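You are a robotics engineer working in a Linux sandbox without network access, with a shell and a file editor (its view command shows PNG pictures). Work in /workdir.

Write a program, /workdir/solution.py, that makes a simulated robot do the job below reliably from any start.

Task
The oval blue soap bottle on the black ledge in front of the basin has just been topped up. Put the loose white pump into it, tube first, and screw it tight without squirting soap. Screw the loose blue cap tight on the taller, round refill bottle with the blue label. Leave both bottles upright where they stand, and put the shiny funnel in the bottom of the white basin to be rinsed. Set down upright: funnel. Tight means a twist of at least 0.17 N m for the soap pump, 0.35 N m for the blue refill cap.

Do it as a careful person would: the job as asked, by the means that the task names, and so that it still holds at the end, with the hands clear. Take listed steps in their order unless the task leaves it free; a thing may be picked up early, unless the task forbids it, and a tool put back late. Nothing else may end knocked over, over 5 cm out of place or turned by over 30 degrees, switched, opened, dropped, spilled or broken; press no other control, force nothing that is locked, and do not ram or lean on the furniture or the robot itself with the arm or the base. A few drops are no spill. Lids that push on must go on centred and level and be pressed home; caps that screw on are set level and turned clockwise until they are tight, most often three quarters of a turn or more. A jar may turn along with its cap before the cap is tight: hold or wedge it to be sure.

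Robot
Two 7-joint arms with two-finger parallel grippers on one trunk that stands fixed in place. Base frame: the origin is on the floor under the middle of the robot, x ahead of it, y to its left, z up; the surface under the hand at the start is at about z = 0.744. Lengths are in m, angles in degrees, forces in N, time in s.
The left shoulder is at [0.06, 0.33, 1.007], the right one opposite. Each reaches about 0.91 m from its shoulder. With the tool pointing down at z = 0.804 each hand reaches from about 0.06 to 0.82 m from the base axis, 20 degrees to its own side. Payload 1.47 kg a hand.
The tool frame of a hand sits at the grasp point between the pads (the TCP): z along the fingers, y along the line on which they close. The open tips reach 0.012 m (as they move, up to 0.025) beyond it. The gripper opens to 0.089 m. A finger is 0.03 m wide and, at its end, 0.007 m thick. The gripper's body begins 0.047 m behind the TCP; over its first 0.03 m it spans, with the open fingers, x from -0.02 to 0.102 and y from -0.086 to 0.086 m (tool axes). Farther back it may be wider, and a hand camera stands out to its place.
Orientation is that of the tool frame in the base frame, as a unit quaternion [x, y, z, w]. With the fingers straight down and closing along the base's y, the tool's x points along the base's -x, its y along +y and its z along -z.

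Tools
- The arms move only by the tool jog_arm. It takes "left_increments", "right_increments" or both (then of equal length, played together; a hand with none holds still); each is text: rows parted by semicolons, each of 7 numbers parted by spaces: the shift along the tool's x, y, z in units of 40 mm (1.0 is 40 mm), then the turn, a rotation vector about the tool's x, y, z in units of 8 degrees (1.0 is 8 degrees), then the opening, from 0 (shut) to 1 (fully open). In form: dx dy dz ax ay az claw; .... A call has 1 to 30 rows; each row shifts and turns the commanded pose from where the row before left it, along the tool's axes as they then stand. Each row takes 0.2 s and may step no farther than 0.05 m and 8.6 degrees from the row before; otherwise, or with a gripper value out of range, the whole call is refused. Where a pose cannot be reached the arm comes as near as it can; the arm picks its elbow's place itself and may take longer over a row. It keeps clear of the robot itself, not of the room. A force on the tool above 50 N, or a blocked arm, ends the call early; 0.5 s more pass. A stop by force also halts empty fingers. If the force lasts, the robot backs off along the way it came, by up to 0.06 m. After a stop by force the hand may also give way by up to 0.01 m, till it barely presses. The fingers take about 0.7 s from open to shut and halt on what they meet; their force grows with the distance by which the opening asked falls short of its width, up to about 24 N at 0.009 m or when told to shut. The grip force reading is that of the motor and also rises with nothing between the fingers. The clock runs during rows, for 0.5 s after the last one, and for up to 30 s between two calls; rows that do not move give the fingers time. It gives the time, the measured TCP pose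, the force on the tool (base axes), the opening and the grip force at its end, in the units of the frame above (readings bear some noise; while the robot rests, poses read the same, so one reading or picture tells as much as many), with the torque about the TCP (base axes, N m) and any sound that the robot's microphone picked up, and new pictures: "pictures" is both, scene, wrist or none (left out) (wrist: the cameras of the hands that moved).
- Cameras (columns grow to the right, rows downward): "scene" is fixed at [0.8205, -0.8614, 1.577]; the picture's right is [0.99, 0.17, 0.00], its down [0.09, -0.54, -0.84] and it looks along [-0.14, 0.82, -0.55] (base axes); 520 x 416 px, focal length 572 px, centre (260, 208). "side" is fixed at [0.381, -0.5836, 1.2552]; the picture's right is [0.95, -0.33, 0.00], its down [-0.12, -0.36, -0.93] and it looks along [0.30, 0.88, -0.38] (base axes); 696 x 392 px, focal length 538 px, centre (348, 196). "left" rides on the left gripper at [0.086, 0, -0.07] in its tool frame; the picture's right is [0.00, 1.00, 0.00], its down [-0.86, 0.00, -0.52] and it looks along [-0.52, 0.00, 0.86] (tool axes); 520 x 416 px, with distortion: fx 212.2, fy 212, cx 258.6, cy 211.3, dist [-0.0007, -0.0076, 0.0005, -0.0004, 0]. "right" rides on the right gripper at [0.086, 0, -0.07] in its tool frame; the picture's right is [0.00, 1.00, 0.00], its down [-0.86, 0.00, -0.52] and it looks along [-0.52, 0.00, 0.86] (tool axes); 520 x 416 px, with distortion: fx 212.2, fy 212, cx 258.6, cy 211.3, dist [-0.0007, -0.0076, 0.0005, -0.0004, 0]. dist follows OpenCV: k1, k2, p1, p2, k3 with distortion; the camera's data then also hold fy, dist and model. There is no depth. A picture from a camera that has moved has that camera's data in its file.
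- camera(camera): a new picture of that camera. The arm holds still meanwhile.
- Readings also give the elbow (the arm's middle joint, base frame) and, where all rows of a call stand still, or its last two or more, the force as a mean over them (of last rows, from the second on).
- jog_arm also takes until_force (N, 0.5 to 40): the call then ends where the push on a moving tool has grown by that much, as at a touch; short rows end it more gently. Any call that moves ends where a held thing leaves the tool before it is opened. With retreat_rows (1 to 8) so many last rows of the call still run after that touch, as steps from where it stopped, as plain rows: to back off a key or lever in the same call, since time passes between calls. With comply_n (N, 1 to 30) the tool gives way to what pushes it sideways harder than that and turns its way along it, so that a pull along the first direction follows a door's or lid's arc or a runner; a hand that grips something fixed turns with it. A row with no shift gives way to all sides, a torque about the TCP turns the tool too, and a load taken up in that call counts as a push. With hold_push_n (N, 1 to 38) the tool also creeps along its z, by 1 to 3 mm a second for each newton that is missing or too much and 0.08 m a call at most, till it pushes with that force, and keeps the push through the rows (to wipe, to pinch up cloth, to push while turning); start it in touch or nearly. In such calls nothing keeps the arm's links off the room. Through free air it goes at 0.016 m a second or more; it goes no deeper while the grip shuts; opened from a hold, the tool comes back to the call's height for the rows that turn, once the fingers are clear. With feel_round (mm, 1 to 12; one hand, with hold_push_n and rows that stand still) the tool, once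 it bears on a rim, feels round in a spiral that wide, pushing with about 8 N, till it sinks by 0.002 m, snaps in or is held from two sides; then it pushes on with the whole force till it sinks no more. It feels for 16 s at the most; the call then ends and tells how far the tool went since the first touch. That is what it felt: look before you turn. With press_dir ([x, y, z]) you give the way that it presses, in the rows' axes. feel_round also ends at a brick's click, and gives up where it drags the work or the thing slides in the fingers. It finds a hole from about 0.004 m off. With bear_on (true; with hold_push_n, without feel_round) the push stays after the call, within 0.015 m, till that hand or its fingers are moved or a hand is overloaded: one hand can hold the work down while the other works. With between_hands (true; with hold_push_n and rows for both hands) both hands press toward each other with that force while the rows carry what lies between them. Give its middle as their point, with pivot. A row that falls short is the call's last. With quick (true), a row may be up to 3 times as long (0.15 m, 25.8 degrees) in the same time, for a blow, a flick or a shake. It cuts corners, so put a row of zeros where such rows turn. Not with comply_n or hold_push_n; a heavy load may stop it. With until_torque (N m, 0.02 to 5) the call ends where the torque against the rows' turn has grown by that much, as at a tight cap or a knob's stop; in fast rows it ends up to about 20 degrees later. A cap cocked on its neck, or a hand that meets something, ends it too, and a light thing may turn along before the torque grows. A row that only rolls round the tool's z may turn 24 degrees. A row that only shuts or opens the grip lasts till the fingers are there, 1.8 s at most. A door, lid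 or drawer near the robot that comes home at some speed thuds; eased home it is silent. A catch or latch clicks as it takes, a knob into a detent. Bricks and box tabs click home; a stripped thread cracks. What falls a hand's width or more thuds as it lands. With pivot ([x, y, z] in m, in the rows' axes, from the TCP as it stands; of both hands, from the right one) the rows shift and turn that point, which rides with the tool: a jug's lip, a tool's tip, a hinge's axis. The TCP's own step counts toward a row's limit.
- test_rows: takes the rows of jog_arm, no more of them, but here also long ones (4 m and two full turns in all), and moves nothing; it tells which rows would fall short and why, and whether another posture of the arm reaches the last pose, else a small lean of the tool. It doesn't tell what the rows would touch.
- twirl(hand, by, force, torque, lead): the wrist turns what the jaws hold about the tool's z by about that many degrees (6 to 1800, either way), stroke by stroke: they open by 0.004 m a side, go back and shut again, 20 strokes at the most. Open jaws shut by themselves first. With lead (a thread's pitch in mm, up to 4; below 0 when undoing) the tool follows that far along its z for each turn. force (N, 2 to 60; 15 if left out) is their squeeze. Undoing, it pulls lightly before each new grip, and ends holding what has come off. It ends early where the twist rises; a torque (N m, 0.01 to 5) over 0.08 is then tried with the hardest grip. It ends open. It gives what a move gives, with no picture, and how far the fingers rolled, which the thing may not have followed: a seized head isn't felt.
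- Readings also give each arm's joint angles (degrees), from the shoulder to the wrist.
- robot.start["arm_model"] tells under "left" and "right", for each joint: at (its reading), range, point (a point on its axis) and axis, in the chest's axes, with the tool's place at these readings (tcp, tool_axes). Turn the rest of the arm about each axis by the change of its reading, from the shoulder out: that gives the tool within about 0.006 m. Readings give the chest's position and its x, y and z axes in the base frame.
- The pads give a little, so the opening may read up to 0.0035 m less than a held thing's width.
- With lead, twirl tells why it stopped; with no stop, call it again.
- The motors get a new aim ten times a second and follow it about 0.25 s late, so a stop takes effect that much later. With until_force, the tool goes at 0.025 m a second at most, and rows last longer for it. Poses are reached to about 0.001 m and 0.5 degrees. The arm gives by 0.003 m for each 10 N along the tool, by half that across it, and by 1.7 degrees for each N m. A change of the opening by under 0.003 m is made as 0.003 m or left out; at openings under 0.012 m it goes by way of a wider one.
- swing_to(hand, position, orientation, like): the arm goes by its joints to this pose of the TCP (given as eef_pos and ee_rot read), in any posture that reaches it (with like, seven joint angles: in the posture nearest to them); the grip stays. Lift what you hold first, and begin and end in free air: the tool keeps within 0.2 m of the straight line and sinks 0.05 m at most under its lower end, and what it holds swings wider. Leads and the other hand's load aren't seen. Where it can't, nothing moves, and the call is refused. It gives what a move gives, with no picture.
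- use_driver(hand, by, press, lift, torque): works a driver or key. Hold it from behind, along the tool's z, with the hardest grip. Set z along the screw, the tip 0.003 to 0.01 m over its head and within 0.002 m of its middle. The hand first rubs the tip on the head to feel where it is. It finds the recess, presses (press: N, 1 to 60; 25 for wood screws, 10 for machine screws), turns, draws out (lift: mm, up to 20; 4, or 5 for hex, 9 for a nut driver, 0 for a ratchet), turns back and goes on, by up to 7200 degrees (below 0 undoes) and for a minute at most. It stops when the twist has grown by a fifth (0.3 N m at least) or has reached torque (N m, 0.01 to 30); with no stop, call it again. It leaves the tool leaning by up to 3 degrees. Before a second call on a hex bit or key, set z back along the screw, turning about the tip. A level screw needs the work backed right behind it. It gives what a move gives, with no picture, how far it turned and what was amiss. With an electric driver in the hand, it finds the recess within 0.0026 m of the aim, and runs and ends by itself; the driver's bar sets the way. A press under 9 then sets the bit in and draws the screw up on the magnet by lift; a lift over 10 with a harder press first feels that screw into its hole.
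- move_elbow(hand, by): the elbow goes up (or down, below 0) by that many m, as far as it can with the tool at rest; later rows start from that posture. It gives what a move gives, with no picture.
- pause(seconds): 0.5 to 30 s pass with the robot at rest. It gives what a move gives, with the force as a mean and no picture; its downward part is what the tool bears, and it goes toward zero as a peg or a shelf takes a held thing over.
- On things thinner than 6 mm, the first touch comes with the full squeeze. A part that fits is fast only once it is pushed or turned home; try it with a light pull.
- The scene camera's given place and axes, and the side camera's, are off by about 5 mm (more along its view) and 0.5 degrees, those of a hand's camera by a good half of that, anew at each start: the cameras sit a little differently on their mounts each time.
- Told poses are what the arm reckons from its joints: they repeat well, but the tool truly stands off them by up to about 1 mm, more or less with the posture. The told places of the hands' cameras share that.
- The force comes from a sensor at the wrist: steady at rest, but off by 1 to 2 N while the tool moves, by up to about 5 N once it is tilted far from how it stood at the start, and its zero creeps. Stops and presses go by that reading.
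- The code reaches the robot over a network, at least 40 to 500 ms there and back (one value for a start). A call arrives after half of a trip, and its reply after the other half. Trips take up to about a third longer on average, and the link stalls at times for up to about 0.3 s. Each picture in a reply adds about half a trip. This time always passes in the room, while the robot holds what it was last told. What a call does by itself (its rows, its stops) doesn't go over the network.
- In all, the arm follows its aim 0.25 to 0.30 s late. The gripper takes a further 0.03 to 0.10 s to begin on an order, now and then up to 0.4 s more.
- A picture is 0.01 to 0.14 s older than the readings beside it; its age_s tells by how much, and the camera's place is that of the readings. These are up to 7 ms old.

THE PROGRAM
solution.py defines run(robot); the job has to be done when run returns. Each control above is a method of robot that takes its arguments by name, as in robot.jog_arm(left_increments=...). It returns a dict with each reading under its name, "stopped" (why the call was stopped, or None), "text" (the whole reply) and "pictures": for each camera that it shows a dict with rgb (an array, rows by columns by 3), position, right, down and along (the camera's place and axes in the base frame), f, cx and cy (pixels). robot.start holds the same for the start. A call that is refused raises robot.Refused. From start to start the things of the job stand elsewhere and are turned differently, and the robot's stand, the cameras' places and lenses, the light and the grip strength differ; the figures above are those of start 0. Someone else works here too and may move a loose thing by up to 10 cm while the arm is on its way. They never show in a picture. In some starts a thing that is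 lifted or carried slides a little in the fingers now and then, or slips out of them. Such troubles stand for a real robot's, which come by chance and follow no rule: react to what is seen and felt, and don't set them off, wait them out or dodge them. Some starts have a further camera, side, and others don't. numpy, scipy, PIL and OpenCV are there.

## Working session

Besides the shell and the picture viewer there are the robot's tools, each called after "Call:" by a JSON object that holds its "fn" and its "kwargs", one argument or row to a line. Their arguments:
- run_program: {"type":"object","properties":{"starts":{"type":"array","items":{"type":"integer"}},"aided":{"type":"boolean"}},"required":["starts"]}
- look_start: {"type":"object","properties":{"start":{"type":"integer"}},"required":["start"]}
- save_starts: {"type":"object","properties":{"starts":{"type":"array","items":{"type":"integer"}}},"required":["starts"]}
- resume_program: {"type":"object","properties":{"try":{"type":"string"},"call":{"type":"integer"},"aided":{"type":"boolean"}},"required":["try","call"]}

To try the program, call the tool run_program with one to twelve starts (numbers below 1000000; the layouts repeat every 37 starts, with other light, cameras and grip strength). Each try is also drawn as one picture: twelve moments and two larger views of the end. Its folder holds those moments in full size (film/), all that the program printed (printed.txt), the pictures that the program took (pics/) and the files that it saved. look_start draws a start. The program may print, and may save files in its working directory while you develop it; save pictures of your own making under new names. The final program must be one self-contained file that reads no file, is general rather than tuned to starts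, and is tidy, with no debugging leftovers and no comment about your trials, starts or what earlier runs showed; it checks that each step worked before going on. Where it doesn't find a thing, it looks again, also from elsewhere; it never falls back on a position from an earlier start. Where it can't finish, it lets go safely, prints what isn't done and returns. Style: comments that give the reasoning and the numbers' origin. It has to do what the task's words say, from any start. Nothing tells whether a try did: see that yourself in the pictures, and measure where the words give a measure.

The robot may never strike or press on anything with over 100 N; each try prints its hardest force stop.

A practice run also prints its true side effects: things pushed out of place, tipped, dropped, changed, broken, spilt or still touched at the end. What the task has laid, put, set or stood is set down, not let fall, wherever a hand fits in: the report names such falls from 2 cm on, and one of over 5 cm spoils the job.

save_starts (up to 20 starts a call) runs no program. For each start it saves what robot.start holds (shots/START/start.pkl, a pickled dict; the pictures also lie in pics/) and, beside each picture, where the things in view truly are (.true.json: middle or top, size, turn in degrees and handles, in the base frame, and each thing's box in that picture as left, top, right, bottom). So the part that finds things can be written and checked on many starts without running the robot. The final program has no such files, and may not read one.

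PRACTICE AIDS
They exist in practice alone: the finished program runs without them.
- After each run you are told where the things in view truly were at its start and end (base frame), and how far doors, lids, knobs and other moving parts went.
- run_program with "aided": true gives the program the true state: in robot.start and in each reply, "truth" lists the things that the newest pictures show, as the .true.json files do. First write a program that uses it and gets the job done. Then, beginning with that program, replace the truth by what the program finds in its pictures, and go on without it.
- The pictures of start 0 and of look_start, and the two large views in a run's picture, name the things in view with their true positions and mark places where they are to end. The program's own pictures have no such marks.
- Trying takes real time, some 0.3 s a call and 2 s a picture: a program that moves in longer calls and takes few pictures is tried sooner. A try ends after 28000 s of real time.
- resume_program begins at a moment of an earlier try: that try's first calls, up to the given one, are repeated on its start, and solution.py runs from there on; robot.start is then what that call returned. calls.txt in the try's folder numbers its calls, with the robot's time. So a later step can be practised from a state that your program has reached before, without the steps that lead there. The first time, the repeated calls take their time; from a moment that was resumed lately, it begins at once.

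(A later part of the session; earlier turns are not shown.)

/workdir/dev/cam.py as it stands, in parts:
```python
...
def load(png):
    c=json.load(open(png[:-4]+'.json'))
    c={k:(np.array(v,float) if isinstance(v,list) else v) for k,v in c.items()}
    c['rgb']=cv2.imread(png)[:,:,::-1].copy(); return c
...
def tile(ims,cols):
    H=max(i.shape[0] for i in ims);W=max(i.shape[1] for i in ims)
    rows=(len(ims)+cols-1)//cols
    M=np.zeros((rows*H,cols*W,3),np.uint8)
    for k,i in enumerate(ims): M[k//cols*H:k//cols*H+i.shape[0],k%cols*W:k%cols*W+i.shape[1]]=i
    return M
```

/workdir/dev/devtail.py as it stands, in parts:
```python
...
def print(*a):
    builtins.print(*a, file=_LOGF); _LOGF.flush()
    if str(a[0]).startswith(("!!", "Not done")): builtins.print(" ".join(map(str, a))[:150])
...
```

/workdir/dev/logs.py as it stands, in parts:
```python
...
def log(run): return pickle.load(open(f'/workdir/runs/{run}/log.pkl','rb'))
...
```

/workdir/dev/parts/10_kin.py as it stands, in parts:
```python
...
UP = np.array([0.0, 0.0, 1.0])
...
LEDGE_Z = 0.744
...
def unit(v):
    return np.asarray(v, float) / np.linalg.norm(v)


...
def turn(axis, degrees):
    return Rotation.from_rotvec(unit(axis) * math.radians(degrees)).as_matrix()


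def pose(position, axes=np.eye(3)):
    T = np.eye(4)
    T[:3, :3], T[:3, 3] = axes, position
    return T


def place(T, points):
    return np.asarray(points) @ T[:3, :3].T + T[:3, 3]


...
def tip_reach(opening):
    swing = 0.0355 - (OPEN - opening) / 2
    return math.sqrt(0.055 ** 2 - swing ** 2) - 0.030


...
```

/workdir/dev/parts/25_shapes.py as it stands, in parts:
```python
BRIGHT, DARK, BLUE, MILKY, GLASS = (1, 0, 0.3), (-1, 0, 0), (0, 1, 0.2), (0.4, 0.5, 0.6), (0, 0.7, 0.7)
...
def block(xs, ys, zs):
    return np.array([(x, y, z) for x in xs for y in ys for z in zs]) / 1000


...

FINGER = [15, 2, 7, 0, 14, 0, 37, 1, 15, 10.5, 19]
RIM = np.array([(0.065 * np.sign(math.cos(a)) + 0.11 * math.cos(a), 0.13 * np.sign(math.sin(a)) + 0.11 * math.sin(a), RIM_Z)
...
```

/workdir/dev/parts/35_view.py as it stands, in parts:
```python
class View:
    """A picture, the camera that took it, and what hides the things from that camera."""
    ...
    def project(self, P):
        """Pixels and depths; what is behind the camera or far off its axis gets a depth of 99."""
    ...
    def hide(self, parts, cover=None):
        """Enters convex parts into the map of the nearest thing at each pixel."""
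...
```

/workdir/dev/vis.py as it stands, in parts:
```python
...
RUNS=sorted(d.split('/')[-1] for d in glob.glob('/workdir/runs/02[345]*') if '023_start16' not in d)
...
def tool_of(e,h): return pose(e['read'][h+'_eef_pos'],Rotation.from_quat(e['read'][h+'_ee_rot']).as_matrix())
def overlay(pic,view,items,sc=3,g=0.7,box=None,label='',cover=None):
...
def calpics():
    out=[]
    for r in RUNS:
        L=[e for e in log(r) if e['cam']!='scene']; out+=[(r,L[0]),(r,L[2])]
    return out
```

```bash
cd /workdir; cat dev/logs.py dev/mont.py dev/rep.py dev/off.py dev/cam.py; ls runs | tail -30; python - <<'E'
import pickle
L=pickle.load(open('runs/024_start2/log.pkl','rb'))
for i,e in enumerate(L): print(i,e['n'],e['cam'],{h:v and v[0] for h,v in e['held'].items()},e['read'][e['cam']+'_eef_pos'] if e['cam']!='scene' else '')
E
```

```text
import pickle,numpy as np,cv2,sys
sys.path.insert(0,'/workdir/dev')
import cam
def log(run): return pickle.load(open(f'/workdir/runs/{run}/log.pkl','rb'))
def show(run,ns,out='/tmp/m.png',cols=4,sc=0.8,g=0.8,crop=None):
    L={e['n']:e for e in log(run)}; ims=[]
    for n in ns:
        im=cam.draw(L[n]['pic'],[],sc,g,crop).copy(); cv2.putText(im,'%s #%d %s'%(run,n,L[n]['cam']),(3,12),0,0.4,(0,255,255),1); ims.append(im)
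    cv2.imwrite(out,cam.tile(ims,cols))
if __name__=='__main__':
    show(sys.argv[1],list(map(int,sys.argv[2:])))
import sys,cv2,numpy as np
# usage: mont.py out cols scale gamma files...
out,cols,sc,g=sys.argv[1],int(sys.argv[2]),float(sys.argv[3]),float(sys.argv[4])
ims=[]
for f in sys.argv[5:]:
    crop=None
    if ':' in f:
        f,c=f.split(':'); crop=[int(x) for x in c.split(',')]
    im=cv2.imread(f)
    if crop: im=im[crop[1]:crop[3],crop[0]:crop[2]]
    im=(255*(im/255.)**g).astype(np.uint8)
    im=cv2.resize(im,None,fx=sc,fy=sc,interpolation=cv2.INTER_CUBIC if sc>1 else cv2.INTER_AREA)
    cv2.putText(im,f[-28:],(3,12),0,0.4,(0,255,255),1)
    ims.append(im)
H=max(i.shape[0] for i in ims);W=max(i.shape[1] for i in ims)
rows=(len(ims)+cols-1)//cols
M=np.zeros((rows*H,cols*W,3),np.uint8)
for k,i in enumerate(ims): M[k//cols*H:k//cols*H+i.shape[0],k%cols*W:k%cols*W+i.shape[1]]=i
cv2.imwrite(out,M)
def rep(p,a,b,n=1):
    p='/workdir/dev/parts/'+p; s=open(p).read(); assert s.count(a)>=1,a; assert n==0 or s.count(a)==n,(s.count(a),a); open(p,'w').write(s.replace(a,b))
import glob,pickle,json,time,sys
for f in sorted(glob.glob('/workdir/dev/parts/[0-8]*.py')): exec(compile(open(f).read(),f,'exec'))
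np.set_printoptions(precision=3,suppress=True,linewidth=200)
class Fake:
    class Refused(Exception): pass
    def __init__(s,n):
        s.start=pickle.load(open(f'/workdir/shots/{n}/start.pkl','rb')); s.r=dict(s.start); s.arms={h:Arm(s.start,h) for h in OTHER}; s.t=0; s.hops=0
        for h in OTHER: s.set(h,np.radians(s.r[h+'_joint angles']))
        s.start=dict(s.r)
    def set(s,h,q):
        p,R=s.arms[h].forward(q[None])[:2]; s.r=dict(s.r)
        s.r.update({h+'_joint angles':list(np.degrees(q)),h+'_eef_pos':list(p[0]),h+'_ee_rot':list(Rotation.from_matrix(R[0]).as_quat()),'t':s.t}); return s.r
    def swing_to(s,hand,position,orientation,like):
        s.t+=2; s.hops+=1; return s.set(hand,np.radians(like))
    def jog_arm(s,left_increments=None,right_increments=None,**k):
        h='left' if left_increments else 'right'; q=np.radians([s.r[h+'_joint angles']]); p,R=s.arms[h].forward(q)[:2]; T=pose(p[0],R[0]); s.t+=0.7
        for row in (left_increments or right_increments).split(';'):
            v=np.array(row.split(),float); T=T@pose(v[:3]*0.04,Rotation.from_rotvec(v[3:6]*8,degrees=True).as_matrix()); q,ok=s.arms[h].solve(q,T,5); s.t+=0.2
            if not ok[0]: s.short=getattr(s,'short',0)+1
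        s.set(h,q[0]); s.r[h+'_gripper_width']=max(v[6]*OPEN,s.width if hasattr(s,'width') else 0); return s.r
def truth(n):
    T={}
    for f in glob.glob(f'/workdir/shots/{n}/pics/*.true.json'):
        for t in json.load(open(f))['things']: T[t['name']]=t
    return T
def true_world(T):
    B=np.array(T['basin']['top'])*[1,1,0]
    th={}
    for k,n in dict(soap='blue soap bottle',refill='soap refill bottle',funnel='funnel').items():
        th[k]=pose([*T[n]['centre'][:2],LEDGE_Z],turn(UP,T[n]['yaw']))
    th['cap']=pose(B+[-0.266,0.07,LEDGE_Z])
    u=heading(71.3);x=unit(heading(161.3)-0.25*UP)
    th['pump']=pose(B+[-0.228,-0.055,0.7585]-0.0475*u,np.column_stack([x,np.cross(-u,x),-u]))
    return pose(B),th
def rig_for(n):
    r=Rig(Fake(n)); r.room,r.things=true_world(truth(n)); return r
def setq(r,h,q):
    r.reading=dict(r.reading); r.reading[h+'_joint angles']=list(np.degrees(q))

def why(r,h,q,car,ign=()):
    C,R=r.arms[h].balls(q[None],car);C=C[0];o=OTHER[h]
    N,S=r.arms[o].balls(r.joints(o)[None],r.carried(o)); out={}
    d=cdist(C,N[0])-S-R[:,None]; out['arm']=(round(d.min(),3),np.unravel_index(d.argmin(),d.shape))
    d=room_clearance(r.room,C,R); out['room']=(round(d.min(),3),d.argmin(),place(np.linalg.inv(r.room),C[d.argmin()]))
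    for n,T in r.things.items():
        b=balls_of(n,T); d=cdist(C,b[:,:3])-b[:,3]-R[:,None]; out[n]=(round(d.min(),3),d.min(1).argmin())
    d=cdist(C[14:],C[:9])-R[14:,None]-R[:9]; out['own']=round(d.min()-0.06,3)
    return str({k:v for k,v in out.items() if (v if k=='own' else v[0])<0.02}).replace('np.float64','').replace('np.int64','')
def rig_from(run,n,k=-1):
    L=pickle.load(open(f'/workdir/runs/{run}/log.pkl','rb')); e=L[k]; r=rig_for(n)
    for h in OTHER:
        r.robot.set(h,np.radians(e['read'][h+'_joint angles'])); r.robot.r[h+'_gripper_width']=e['read'][h+'_gripper_width']
    r.reading=r.robot.r; r.things=e['things']; r.room=e['room']; r.held=e['held']; return r
import numpy as np, json, cv2
def load(png):
    c=json.load(open(png[:-4]+'.json'))
    c={k:(np.array(v,float) if isinstance(v,list) else v) for k,v in c.items()}
    c['rgb']=cv2.imread(png)[:,:,::-1].copy(); return c
def K(c): return np.array([[c['f'],0,c['cx']],[0,c.get('fy',c['f']),c['cy']],[0,0,1.]])
def Rm(c): return np.array([c['right'],c['down'],c['along']])
def proj(c,P):
    P=np.atleast_2d(P); Q=(P-c['position'])@Rm(c).T
    return cv2.projectPoints(Q.astype(float),np.zeros(3),np.zeros(3),K(c),c.get('dist',np.zeros(5)))[0][:,0]
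def ray(c,uv):
    x=cv2.undistortPoints(np.array(uv,float).reshape(-1,1,2),K(c),c.get('dist',np.zeros(5)))[:,0]
    d=np.c_[x,np.ones(len(x))]@Rm(c); return d/np.linalg.norm(d,axis=1)[:,None]
def onz(c,uv,z):
    d=ray(c,uv); return c['position']+d*((z-c['position'][2])/d[:,2])[:,None]
def ony(c,uv,y):
    d=ray(c,uv); return c['position']+d*((y-c['position'][1])/d[:,1])[:,None]
def tri(obs):
    A=np.zeros((3,3));b=np.zeros(3)
    for c,uv in obs:
        d=ray(c,uv)[0];M=np.eye(3)-np.outer(d,d);A+=M;b+=M@c['position']
    return np.linalg.solve(A,b)
def ortho(c,z,x0,x1,y0,y1,res=0.0005):
    xs=np.arange(x0,x1,res);ys=np.arange(y0,y1,res)
    X,Y=np.meshgrid(xs,ys,indexing='ij')
    uv=proj(c,np.c_[X.ravel(),Y.ravel(),np.full(X.size,z)]).astype(np.float32)
    return cv2.remap(c['rgb'],uv[:,0].reshape(X.shape),uv[:,1].reshape(X.shape),cv2.INTER_CUBIC)
def draw(c,curves,sc=2,g=0.8,crop=None):
    im=cv2.resize((255*(c['rgb'][:,:,::-1]/255.)**g).astype(np.uint8),None,fx=sc,fy=sc,interpolation=cv2.INTER_CUBIC)
    for P in curves:
        P=np.atleast_2d(P);P=P[(P-c['position'])@c['along']>0.3*np.linalg.norm(P-c['position'],axis=1)]
        if len(P)==0: continue
        for u in (proj(c,P)+0.5)*sc-0.5:
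            cv2.circle(im,(int(round(u[0])),int(round(u[1]))),0 if len(P)>1 else 2,(0,0,255),-1)
    if crop: im=im[int(crop[1]*sc):int(crop[3]*sc),int(crop[0]*sc):int(crop[2]*sc)]
    return im
def tile(ims,cols):
    H=max(i.shape[0] for i in ims);W=max(i.shape[1] for i in ims)
    rows=(len(ims)+cols-1)//cols
    M=np.zeros((rows*H,cols*W,3),np.uint8)
    for k,i in enumerate(ims): M[k//cols*H:k//cols*H+i.shape[0],k%cols*W:k%cols*W+i.shape[1]]=i
    return M
016_start4
017_start4
018_start4
019_start4
020_start4
021_start4
022_start4
023_start0
023_start1
023_start16
024_start16
024_start19
024_start2
024_start3
024_start5
024_start6
024_start7
024_start8
025_start10
025_start11
025_start12
025_start13
025_start14
025_start15
025_start17
025_start18
025_start37
025_start38
025_start39
025_start9
0 8 left {'left': None, 'right': None} [0.8698, 0.2212, 1.0091]
1 13 left {'left': None, 'right': None} [0.5064, 0.2793, 1.021]
2 22 right {'left': None, 'right': None} [0.7572, 0.191, 0.9806]
3 25 right {'left': None, 'right': None} [0.5065, 0.0902, 1.0201]
4 31 right {'left': None, 'right': None} [0.6019, 0.1218, 0.8338]
5 33 right {'left': None, 'right': None} [0.6134, 0.1181, 0.7912]
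6 36 right {'left': None, 'right': 'pump'} [0.6164, 0.1166, 0.7756]
7 38 right {'left': None, 'right': 'pump'} [0.6192, 0.1171, 0.9258]
8 43 right {'left': None, 'right': 'pump'} [0.5988, 0.2036, 0.9959]
9 45 right {'left': None, 'right': 'pump'} [0.6012, 0.1985, 0.9874]
10 47 right {'left': None, 'right': 'pump'} [0.601, 0.1989, 0.963]
11 49 right {'left': None, 'right': 'pump'} [0.5989, 0.2036, 0.927]
12 51 right {'left': None, 'right': 'pump'} [0.599, 0.2048, 0.8891]
13 60 right {'left': None, 'right': None} [0.5522, 0.2137, 0.7928]
14 66 right {'left': None, 'right': None} [0.6106, 0.2068, 0.7916]
15 71 left {'left': None, 'right': None} [0.6165, 0.206, 0.9432]
16 72 right {'left': None, 'right': None} [0.6107, 0.2068, 0.7916]
17 85 left {'left': None, 'right': None} [0.6173, 0.2062, 0.9419]
18 86 right {'left': None, 'right': None} [0.6107, 0.2068, 0.7918]
19 97 left {'left': None, 'right': None} [0.6166, 0.2072, 0.9397]
20 98 right {'left': None, 'right': None} [0.6106, 0.2068, 0.7919]
21 121 right {'left': None, 'right': None} [0.6022, -0.0171, 0.8298]
22 127 right {'left': None, 'right': None} [0.6328, 0.0353, 0.8303]
23 133 left {'left': None, 'right': None} [0.5844, 0.3057, 0.8491]
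24 135 left {'left': None, 'right': None} [0.5929, 0.2967, 0.7978]
25 138 left {'left': 'cap', 'right': None} [0.596, 0.2939, 0.7747]
26 140 left {'left': 'cap', 'right': None} [0.5958, 0.2939, 0.8233]
27 146 left {'left': 'cap', 'right': None} [0.6296, 0.0402, 0.9757]
28 147 right {'left': 'cap', 'right': None} [0.6325, 0.0357, 0.8302]
29 150 right {'left': 'cap', 'right': None} [0.6325, 0.0356, 0.8302]
30 153 right {'left': 'cap', 'right': None} [0.6323, 0.0358, 0.8299]
31 160 left {'left': None, 'right': None} [0.634, 0.0392, 0.9606]
32 161 right {'left': None, 'right': None} [0.6319, 0.0358, 0.83]
33 174 left {'left': None, 'right': None} [0.634, 0.0394, 0.9596]
34 175 right {'left': None, 'right': None} [0.6319, 0.0357, 0.83]
35 196 left {'left': None, 'right': None} [0.596, 0.3888, 0.8996]
36 198 left {'left': None, 'right': None} [0.5951, 0.4008, 0.8476]
37 201 left {'left': 'funnel', 'right': None} [0.5946, 0.4063, 0.8253]
38 203 left {'left': 'funnel', 'right': None} [0.5948, 0.4061, 0.9843]
39 208 left {'left': 'funnel', 'right': None} [0.8318, 0.2942, 0.9614]
40 211 left {'left': 'funnel', 'right': None} [0.8316, 0.294, 0.8708]
41 214 left {'left': None, 'right': None} [0.8013, 0.311, 0.9198]
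42 216 left {'left': None, 'right': None} [0.8016, 0.3108, 0.9888]
```

View /workdir/start0/pics/000_scene.png

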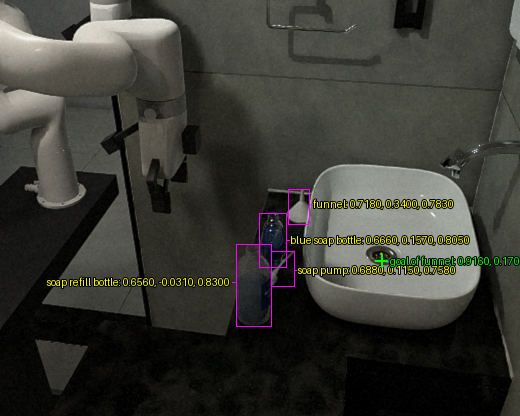

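```bash
cd /workdir; python dev/logs.py 024_start2 8 13 22 25 31 33 36 38 43 45 47 49 51 60 66 71
```

```text
(no output)
```

View /tmp/m.png

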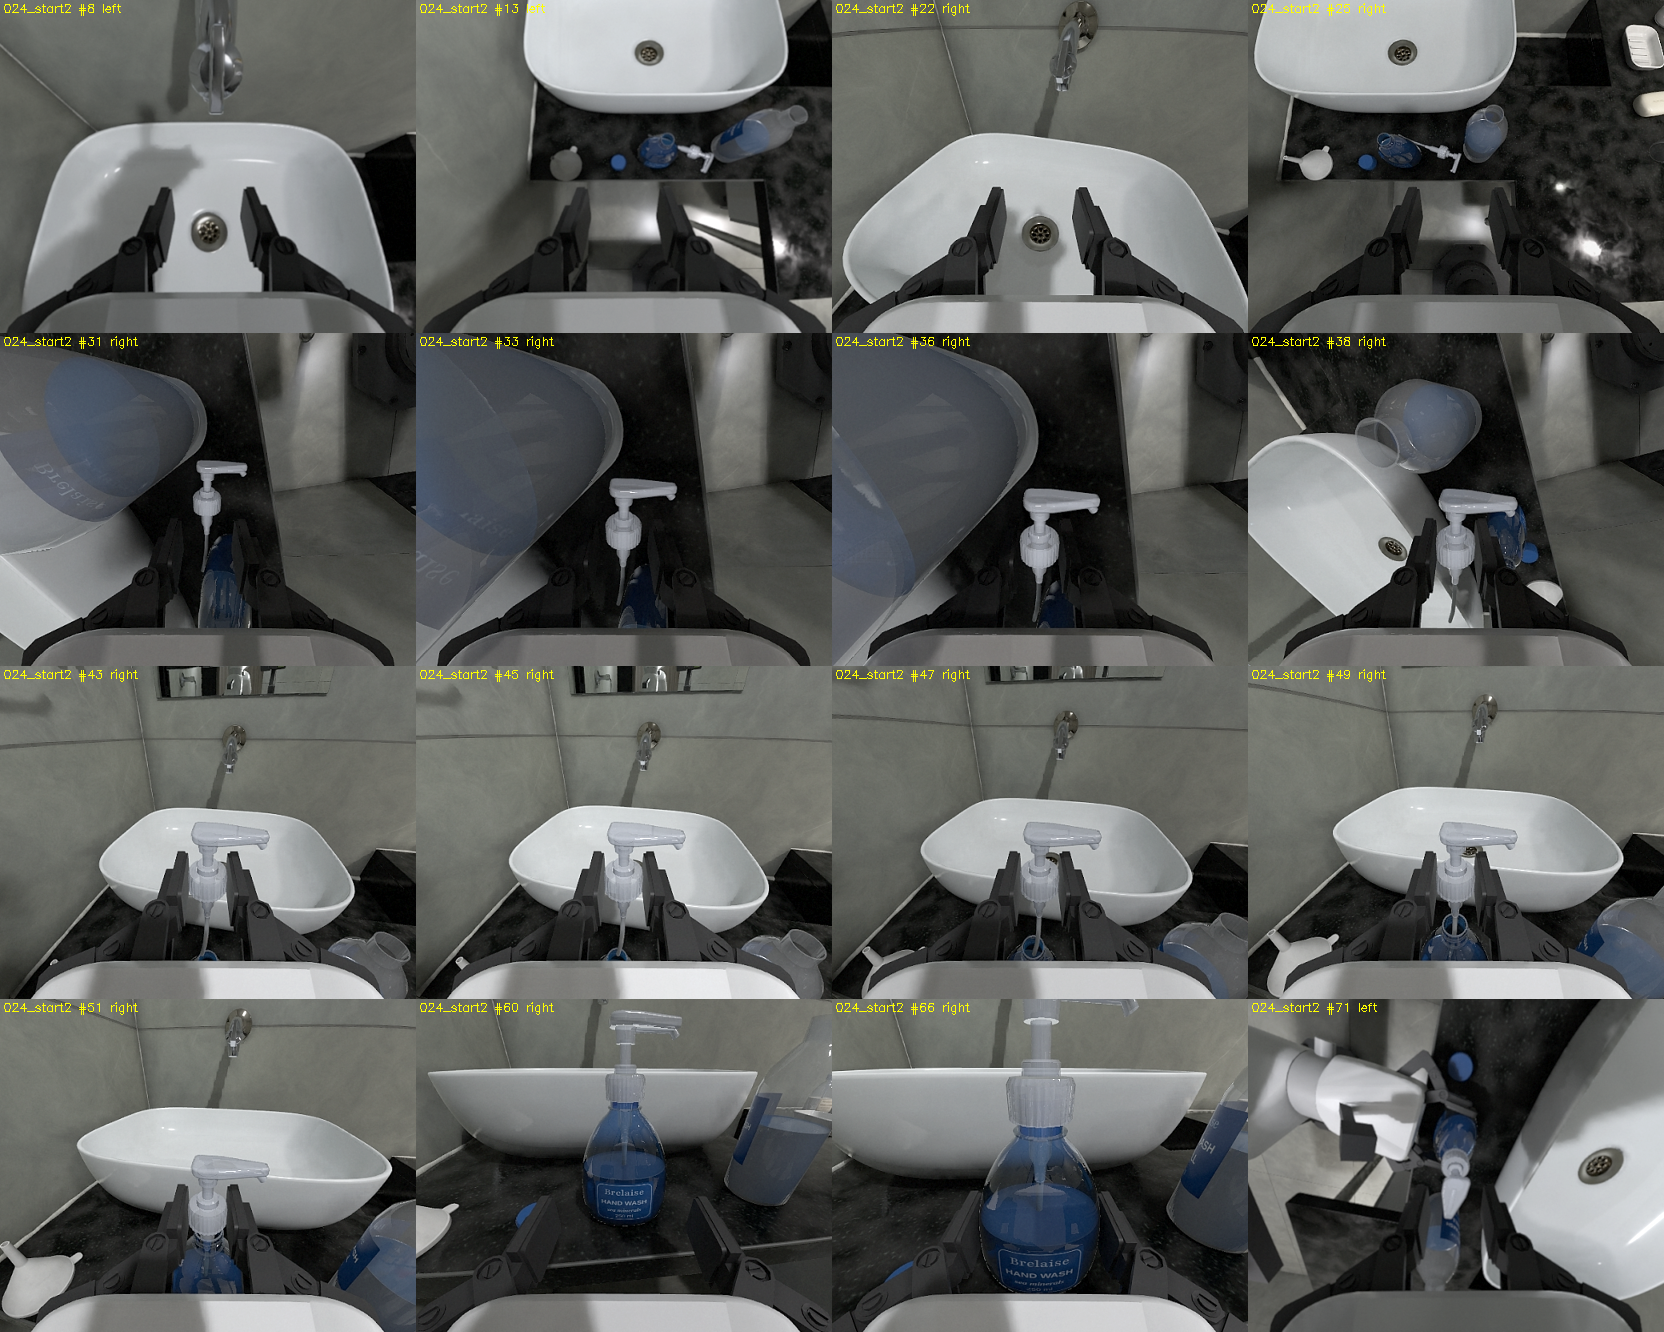

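```bash
cd /workdir; cat > /tmp/t1.py <<'E'
exec(open('dev/vis.py').read())
def finger_shape(opening):
    F = FINGER
    blade = [block((-F[0], F[0]), (F[1], F[2]), (-40, F[3])), block((-F[4], F[4]), (F[5], 2), (-F[6], -F[7])),
             block((-F[8], F[8]), (2, F[9]), (-40, -F[10]))]
    tip = np.array([0, opening / 2, tip_reach(opening)])
    joint = [block((-14, 17), (2, 19), (-62, -41)), block((-14, 14), (8, 26), (-60,-46))]
    links=[np.r_[block((-14,14),(8,22),(-46,))+tip, block((-14,14),(8,50),(-72,))+tip*(1,1,0.6)]]
    return ([(part + tip) * (1, side, 1) for part in blade for side in (1, -1)],
            [part * (1, side, 1) for part in [joint[0]+tip]+links for side in (1, -1)] + [block((-37, 37), (-40, 40), (-80, -54))])
L=log('024_start2'); ims=[]
for i in (0,5,7,13):
    e=L[i]; h=e['cam']; T=tool_of(e,h); w=e['read'][h+'_gripper_width']; v=View(e['pic'])
    b,o=finger_shape(w)
    Tf,ed=fit([(p,DARK if i==0 else (0,0,1)) for p in b],T,[3,3,4,.3,.3,.3],[v],frame=v.camera) if i in(0,) else (T,0)
    if i==5:
        e2=L[2]; v2=View(e2['pic']); T2=tool_of(e2,'right'); Tf2,_=fit([(p,DARK) for p in finger_shape(e2['read']['right_gripper_width'])[0]],T2,[3,3,4,.3,.3,.3],[v2],frame=v2.camera); D=np.linalg.inv(T2)@Tf2
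    if i>0: Tf=T@D
    ims.append(overlay(e['pic'],v,[([(p,DARK) for p in b+o],Tf)],sc=2,g=0.45,box=[0,200,520,416],label=str(w)))
cv2.imwrite('/tmp/m.png',cam.tile(ims,1))
E
python /tmp/t1.py
```

```text
(no output)
```

View /tmp/m.png

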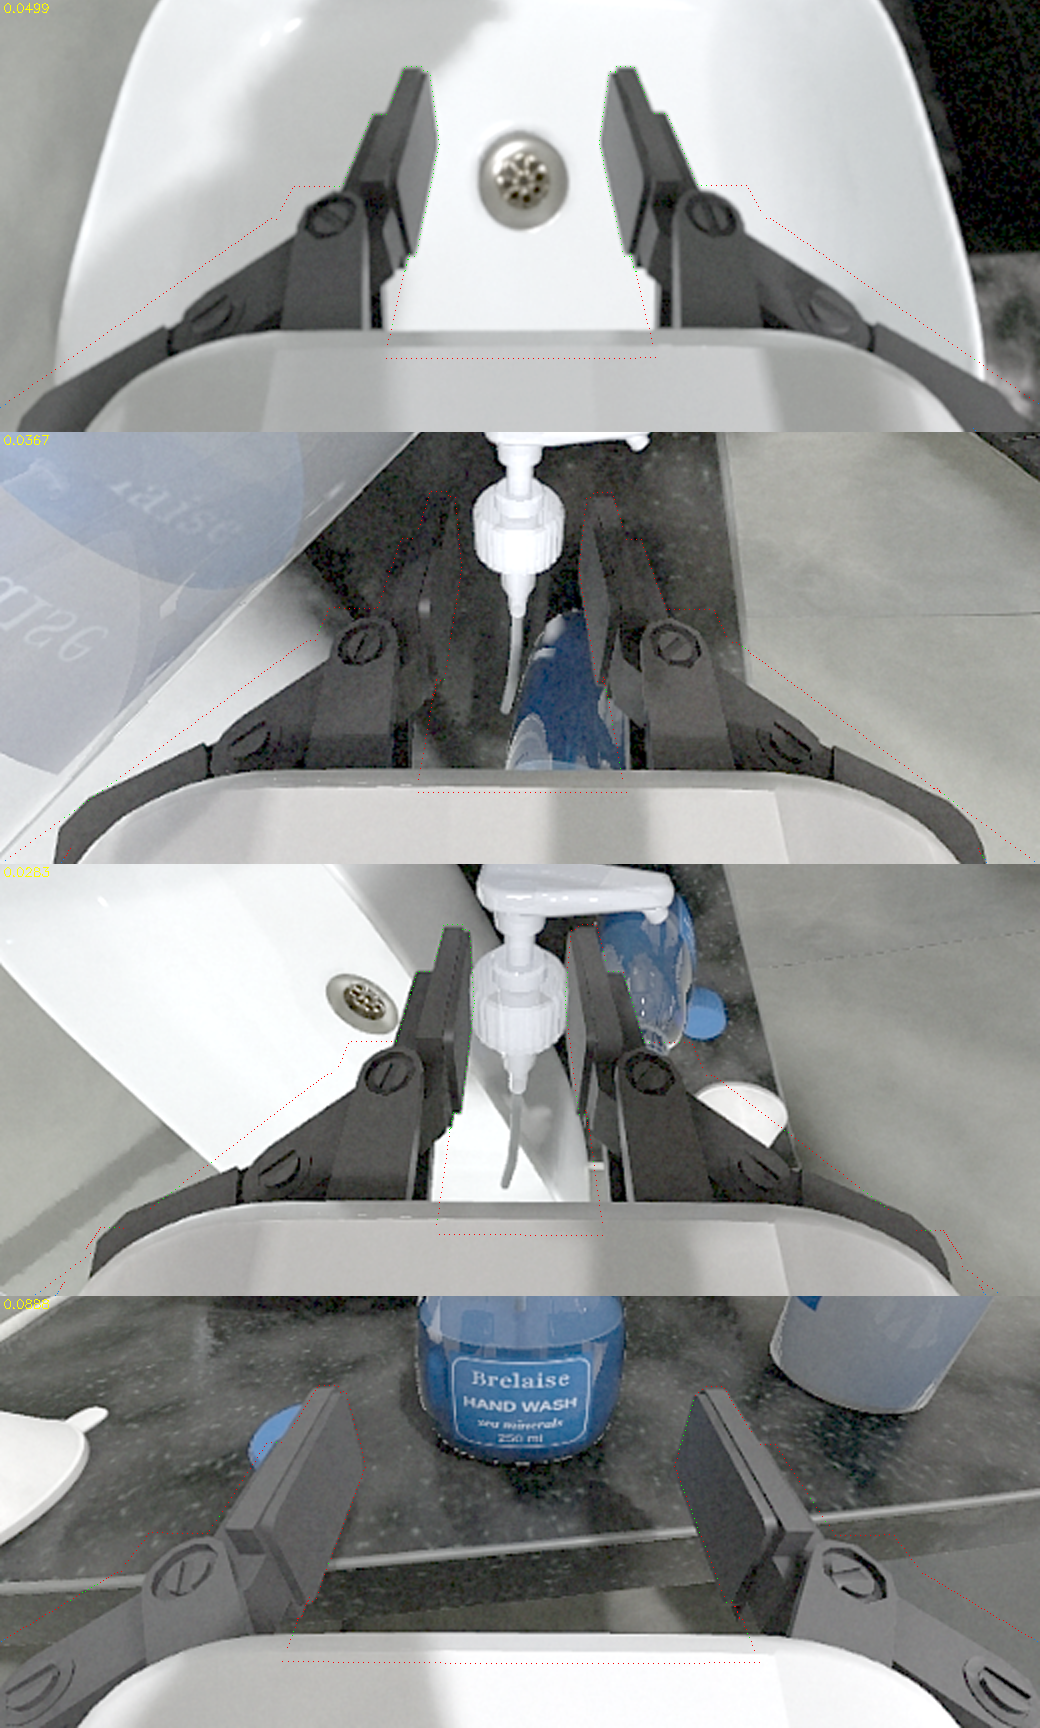

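```bash
cd /workdir; python - <<'E'
import sys; sys.path.insert(0,'dev')
from rep import rep
s=open('dev/parts/25_shapes.py').read()
a=s.index('def finger_shape'); b=s.index('FINGER = [')
s=s[:a]+'''def finger_shape(opening):
    """The blade, pad and rib of each finger, and the knuckles, links and body behind them."""
    F = FINGER
    tip = np.array([0, opening / 2, tip_reach(opening)])
    blade = [block((-F[0], F[0]), (F[1], F[2]), (-40, F[3])), block((-F[4], F[4]), (F[5], 2), (-F[6], -F[7])),
             block((-F[8], F[8]), (2, F[9]), (-40, -F[10]))]
    joints = [block((-14, 17), (2.5, 15), (-62, -41)) + tip,
              np.r_[block((-14, 14), (8, 20), (-46,)) + tip, block((-14, 14), (8, 50), (-72,)) + tip * (1, 1, 0.6)]]
    return ([(part + tip) * (1, side, 1) for part in blade for side in (1, -1)],
            [part * (1, side, 1) for part in joints for side in (1, -1)] + [block((-37, 37), (-40, 40), (-80, -50.5))])


'''+s[b:]
open('dev/parts/25_shapes.py','w').write(s)
E
cat > /tmp/t2.py <<'E'
exec(open('dev/vis.py').read())
if not os.path.exists('/tmp/cal.pkl'): pickle.dump(calpics(),open('/tmp/cal.pkl','wb'))
C=pickle.load(open('/tmp/cal.pkl','rb'))
def calib(e,rs=(8,4,2,1,1),rot=.3):
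    h=e['cam']; T=tool_of(e,h); w=e['read'][h+'_gripper_width']; v=View(e['pic']); b,o=finger_shape(w)
    v.hide([place(T,p) for p in o]); cover=np.where(v.cover<9,0,9).astype(np.float32)
    Tf,ed=fit([(p,DARK) for p in b],T,[2.5,2.5,4,rot,rot,rot],[v],frame=v.camera,reaches=rs,covers=[cover])
    D=np.linalg.inv(v.camera)@T@np.linalg.inv(Tf)@v.camera
    return D,ed,(np.linalg.inv(T)@Tf)[:3,3]
if __name__=='__main__':
  R=[]
  for r,e in C:
    D,ed,d=calib(e); R.append(np.r_[D[:3,3]*1000,Rotation.from_matrix(D[:3,:3]).as_rotvec(degrees=True),ed.mean(),len(ed),d*1000]); print(r[4:],e['cam'][0],R[-1])
  R=np.array(R); print(R.mean(0),R.std(0))
E
python /tmp/t2.py | cut -c1-150
```

```text
start0 l [  1.37  -0.36   0.61   0.03   0.23   0.02   0.73 202.    -0.03  -1.77  -0.76]
start0 r [  1.29  -2.72   7.64   0.4    0.14  -0.03   0.73 199.     1.17  -1.55  -8.54]
start1 l [  0.68  -1.38  -0.06   0.05   0.2    0.18   0.75 203.    -1.27  -0.92  -0.74]
start1 r [  2.37   0.86  -0.35  -0.1    0.21  -0.08   0.69 204.     0.69  -2.79   0.89]
start16 l [  2.44  -1.51   0.38  -0.02   0.19  -0.15   0.75 199.    -1.05  -2.9   -1.08]
start16 r [ -0.15  -4.3   -4.53   0.17   0.05  -0.02   0.71 201.    -6.24   0.02   1.37]
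start19 l [ -1.86  -0.96  -4.37   0.02  -0.19  -0.02   0.76 202.    -3.1    2.2    3.21]
start19 r [  1.26   0.31  -0.47  -0.03   0.21   0.06   0.75 205.     0.06  -1.6    0.61]
start2 l [  0.04   1.14  -3.08  -0.04   0.04   0.03   0.74 212.    -0.56  -0.1    3.28]
start2 r [ -0.14   1.83  -1.85   0.06  -0.03  -0.21   0.77 215.     0.54   0.05   2.45]
start3 l [ -1.91  -2.06   3.8    0.15  -0.17   0.07   0.71 198.     0.05   2.26  -4.54]
start3 r [  0.61  -1.68   3.48  -0.03  -0.03   0.03   0.71 198.     0.39  -0.54  -3.81]
start5 l [ -2.13   0.85  -3.13  -0.01  -0.12   0.11   0.76 208.    -0.86   2.42   3.14]
start5 r [  3.08  -2.19   2.38   0.15   0.22   0.     0.73 202.    -0.81  -3.46  -3.4 ]
start6 l [ -0.96   0.79   4.23   0.07   0.15   0.18   0.76 206.     2.79   0.81  -3.31]
start6 r [  1.61   0.67   1.96  -0.07   0.22  -0.06   0.72 206.     1.68  -2.04  -1.23]
start7 l [  0.65  -1.81  -3.33   0.14   0.06  -0.04   0.72 201.    -3.44  -0.8    1.69]
start7 r [  0.25  -1.57  -5.9    0.06   0.14   0.09   0.74 208.    -4.47  -0.46   4.14]
start8 l [ -0.03  -1.08  -3.16   0.06   0.11  -0.05   0.74 205.    -2.62  -0.22   2.06]
start8 r [ -1.31   1.06  -0.06  -0.05  -0.07  -0.11   0.74 207.     0.93   1.37   0.67]
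start10 l [  1.52   1.38  -2.41  -0.09   0.15  -0.2    0.73 208.     0.06  -1.93   2.91]
start10 r [  1.32  -1.35  -4.31   0.02   0.19   0.06   0.77 205.    -3.41  -1.64   2.96]
start11 l [  0.71  -0.21   3.36   0.03   0.14  -0.     0.73 198.     1.54  -0.95  -3.02]
start11 r [  1.19   1.22   0.82  -0.08   0.12  -0.     0.75 207.     1.56  -1.4    0.05]
start12 l [  0.32   0.34  -1.03  -0.06   0.16  -0.05   0.76 210.    -0.16  -0.64   1.15]
start12 r [  0.69   0.26   2.81  -0.01   0.13   0.07   0.75 210.     1.69  -0.88  -2.26]
start13 l [  0.15  -1.04  -4.67   0.     0.05   0.04   0.77 202.    -3.3   -0.21   3.47]
start13 r [ -0.32   1.06  -2.26   0.18   0.06   0.29   0.74 214.    -0.48   0.4    2.21]
start14 l [  1.13  -0.82  -1.92   0.08   0.07  -0.13   0.72 205.    -1.8   -1.34   1.09]
start14 r [  1.31  -1.64  -1.32   0.07   0.14   0.02   0.71 200.    -2.18  -1.56   0.17]
start15 l [ -3.08   1.84  -3.46  -0.11  -0.13   0.08   0.74 212.    -0.08   3.38   4.08]
start15 r [ -0.15  -2.54   0.68   0.21  -0.04  -0.04   0.74 204.    -2.07   0.19  -2.21]
start17 l [ -1.8   -0.29  -3.18  -0.06  -0.04   0.05   0.73 207.    -1.82   1.9    2.66]
start17 r [ -1.45   0.95  -5.48   0.03   0.05   0.16   0.74 209.    -2.07   1.45   5.13]
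start18 l [ -1.21  -0.99  -2.66   0.07  -0.     0.23   0.73 203.    -2.3    1.37   1.67]
start18 r [ -1.23  -1.18   0.12  -0.02  -0.05   0.07   0.71 200.    -0.92   1.36  -0.68]
start37 l [ -1.29   2.23   4.89  -0.07   0.01  -0.11   0.76 207.     4.51   1.21  -2.94]
start37 r [  0.48  -0.89   1.35  -0.03  -0.02  -0.02   0.73 204.    -0.02  -0.45  -1.57]
start38 l [  0.75  -0.41   0.61  -0.01   0.03  -0.19   0.73 197.    -0.01  -0.93  -0.72]
start38 r [  2.92  -1.49   1.19   0.01   0.13  -0.34   0.74 198.    -0.65  -3.37  -1.81]
start39 l [  0.79  -0.38   3.67  -0.08   0.03  -0.13   0.72 202.     1.67  -0.93  -3.22]
start39 r [ -0.12   1.42   1.46  -0.1   -0.14  -0.17   0.72 211.     2.09   0.26  -0.37]
start9 l [  0.44  -2.45  -4.1    0.11   0.05   0.03   0.7  200.    -4.36  -0.51   2.07]
start9 r [ -0.29  -1.92  -6.07   0.12   0.01  -0.08   0.74 201.    -4.94   0.21   4.01]
[  0.23  -0.48  -0.63   0.03   0.06  -0.01   0.74 204.43  -0.76  -0.34   0.25] [1.36 1.45 3.19 0.1  0.11 0.12 0.02 4.58 2.17 1.56 2.82]
```

```bash
cd /workdir; cat > dev/data.py <<'E'
exec(open('/workdir/dev/vis.py').read())
NAMES=dict(soap='blue soap bottle',refill='soap refill bottle',funnel='funnel',cap='blue refill cap',pump='soap pump')
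def calib(e,rs=(8,4,2,1,1),rot=.3):
    h=e['cam']; T=tool_of(e,h); w=e['read'][h+'_gripper_width']; v=View(e['pic']); b,o=finger_shape(w)
    v.hide([place(T,p) for p in o]); cover=np.where(v.cover<9,0,9).astype(np.float32)
    Tf,ed=fit([(p,DARK) for p in b],T,[2.5,2.5,4,rot,rot,rot],[v],frame=v.camera,reaches=rs,covers=[cover])
    return np.linalg.inv(v.camera)@T@np.linalg.inv(Tf)@v.camera
def true_poses(TR,e):
    out={}
    for name,n in NAMES.items():
        if n not in TR: continue
        t=TR[n]
        if name=='pump':
            if 'soap pump head' not in TR: continue
            a=-unit(TR['soap pump head']['axis']); c=np.array(t['centre'])+0.0475*a
            x=np.array(TR['soap pump head']['centre'])-c; x=unit(x-a*(x@a)); out[name]=pose(c,np.column_stack([x,np.cross(a,x),a])); continue
        hh=dict(soap=.061,refill=.086,funnel=.039,cap=.009)[name]; c=np.array(t['centre'])-hh*UP
        if abs(c[2]-LEDGE_Z)<0.002: c[2]=LEDGE_Z
        R=turn(UP,t['yaw']) if name!='cap' else np.eye(3)
        if name=='funnel': c=c-R@[0.0065,0,0]
        out[name]=pose(c,R)
    return out
def load(run):
    L=log(run); TR={}; H=[e for e in L if e['cam']!='scene']; mounts={'left':calib(H[0]),'right':calib(H[2])}
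    for e in L:
        for t in e['truth'] or []: TR[t['name']]=t
        e['TR']=dict(TR); e['true']=true_poses(TR,e); e['fresh']=[k for k,n in NAMES.items() if n in [t['name'] for t in e['truth'] or []]]
        e['mount']=mounts.get(e['cam'],np.eye(4)); e['run']=run
    return H
def view_of(e):
    v=View(e['pic'],e['mount']); h=e['cam']; T=tool_of(e,h); b,o=finger_shape(e['read'][h+'_gripper_width']); v.hide([place(T,p) for p in b+o]); return v
def data(run):
    f=f'/tmp/data_{run}.pkl'
    if not os.path.exists(f): pickle.dump(load(run),open(f,'wb'))
    return pickle.load(open(f,'rb'))
E
cat > /tmp/t3.py <<'E'
exec(open('dev/data.py').read())
def plane(e,T,name,w=55,z0=-5,z1=130,res=0.2,g=0.7):
    v=view_of(e); d=unit((T[:3,3]-v.camera[:3,3])*[1,1,0]); r=np.cross(d,UP)
    xs=np.arange(-w,w,res)/1000; zs=np.arange(z1,z0,-res)/1000
    P=T[:3,3]+xs[None,:,None]*r+zs[:,None,None]*UP
    im=cv2.remap(e['pic']['rgb'],v.project(P)[0],None,cv2.INTER_CUBIC)[:,:,::-1]; im=(255*(im/max(100,np.percentile(im,99))).clip(0,1)**g).astype(np.uint8).copy()
    for x in range(-w//10*10,w,10):
        for z in range(0,z1,10): cv2.circle(im,(int((x+w)/res),int((z1-z)/res)),1,(0,0,255) if x and z%50 else (0,255,255),-1)
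    return im
for r in RUNS: data(r)
ims=[]
for r in ('024_start2','024_start5','025_start10'):
    D=data(r); ims.append(plane(D[13],D[13]['true']['soap'],'soap',z1=170)); print(D[13]['true']['soap'],D[13]['pic']['position'])
cv2.imwrite('/tmp/m.png',cam.tile(ims,3))
E
python /tmp/t3.py | cut -c1-150
```

```text
[[-0.1   0.99  0.    0.62]
 [-0.99 -0.1   0.    0.21]
 [ 0.    0.    1.    0.74]
 [ 0.    0.    0.    1.  ]] [0.48 0.22 0.88]
[[-0.1   0.99  0.    0.62]
 [-0.99 -0.1   0.    0.21]
 [ 0.    0.    1.    0.74]
 [ 0.    0.    0.    1.  ]] [0.48 0.22 0.88]
[[-0.09  1.    0.    0.52]
 [-1.   -0.09  0.    0.21]
 [ 0.    0.    1.    0.74]
 [ 0.    0.    0.    1.  ]] [0.39 0.22 0.89]
```

View /tmp/m.png

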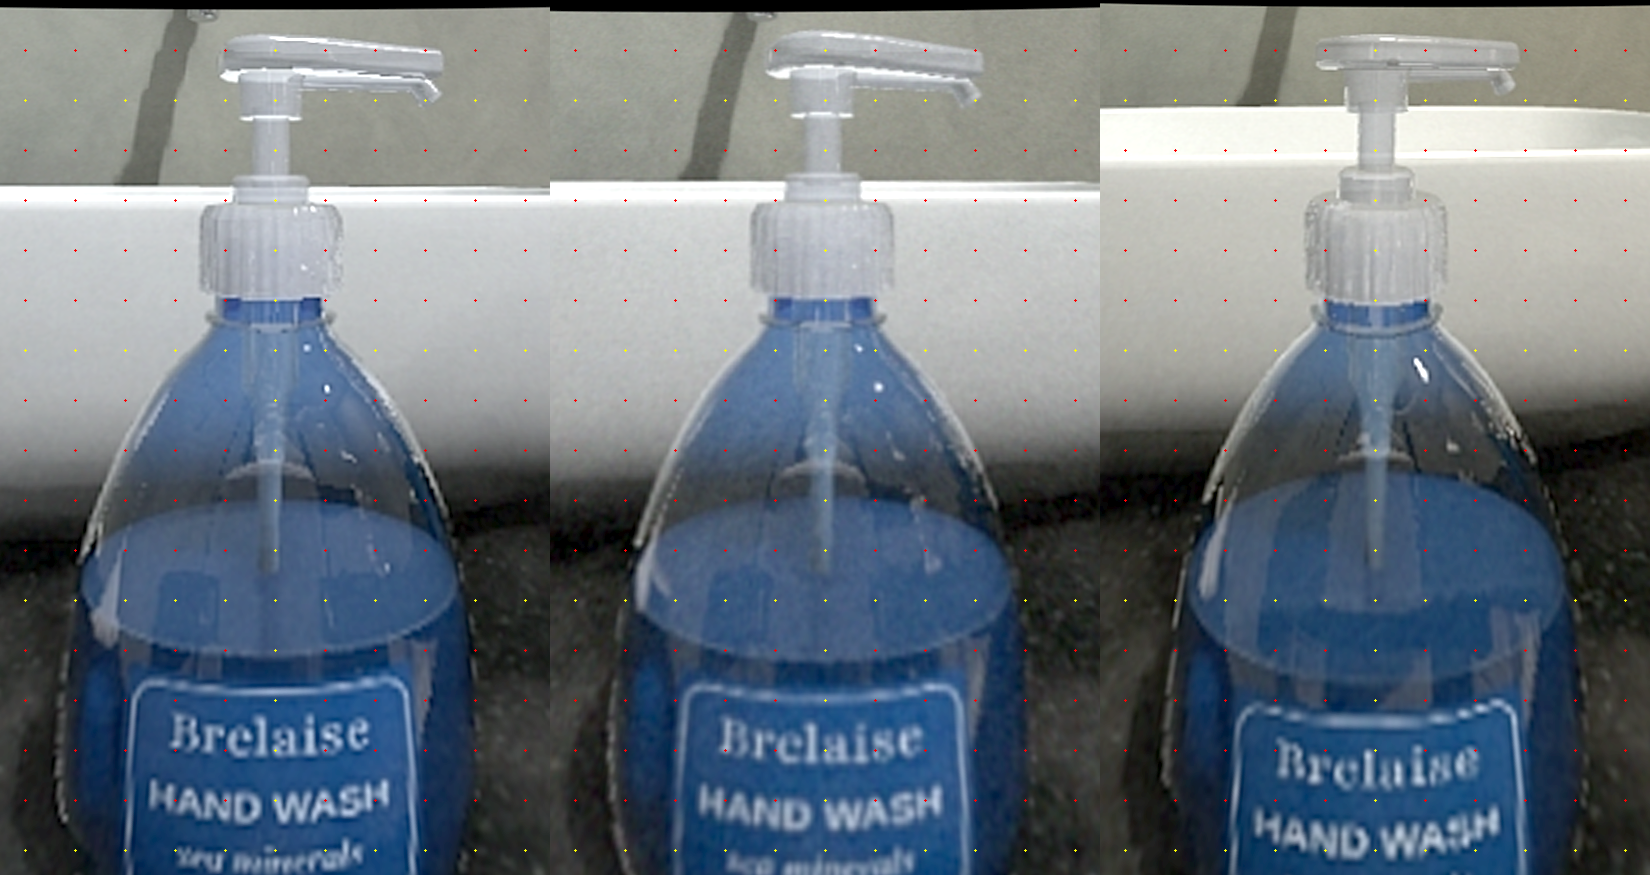

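```bash
cd /workdir; cat > /tmp/t3.py <<'E'
exec(open('dev/data.py').read())
def plane(e,T,name,w=55,z0=-5,z1=130,res=0.2,g=0.7):
    v=view_of(e); d=unit((T[:3,3]-v.camera[:3,3])*[1,1,0]); r=np.cross(d,UP)
    xs=np.arange(-w,w,res)/1000; zs=np.arange(z1,z0,-res)/1000
    P=T[:3,3]+xs[None,:,None]*r+zs[:,None,None]*UP
    im=cv2.remap(e['pic']['rgb'],v.project(P)[0],None,cv2.INTER_CUBIC)[:,:,::-1]; im=(255*(im/max(100,np.percentile(im,99))).clip(0,1)**g).astype(np.uint8).copy()
    for x in range(-w//10*10,w,10):
        for z in range(0,z1,10): cv2.circle(im,(int((x+w)/res),int((z1-z)/res)),1,(0,0,255) if x and z%50 else (0,255,255),-1)
    return im
D=data('024_start2'); 
ims=[plane(D[21],D[21]['true']['refill'],'',w=45,z0=40,z1=200),plane(D[28],D[28]['true']['refill'],'',w=45,z0=40,z1=200),plane(D[34],D[34]['true']['refill'],'',w=45,z0=40,z1=200),plane(D[12],D[12]['true']['funnel'],'',w=50,z0=-40,z1=120)]
cv2.imwrite('/tmp/m.png',cam.tile(ims,4))
E
python /tmp/t3.py | cut -c1-150; cp /tmp/m.png /tmp/m1.png;  python dev/logs.py 024_start2 121 127 133 135 138 140 146 160 196 198 201 203 208 211 214 216
```

```text
(no output)
```

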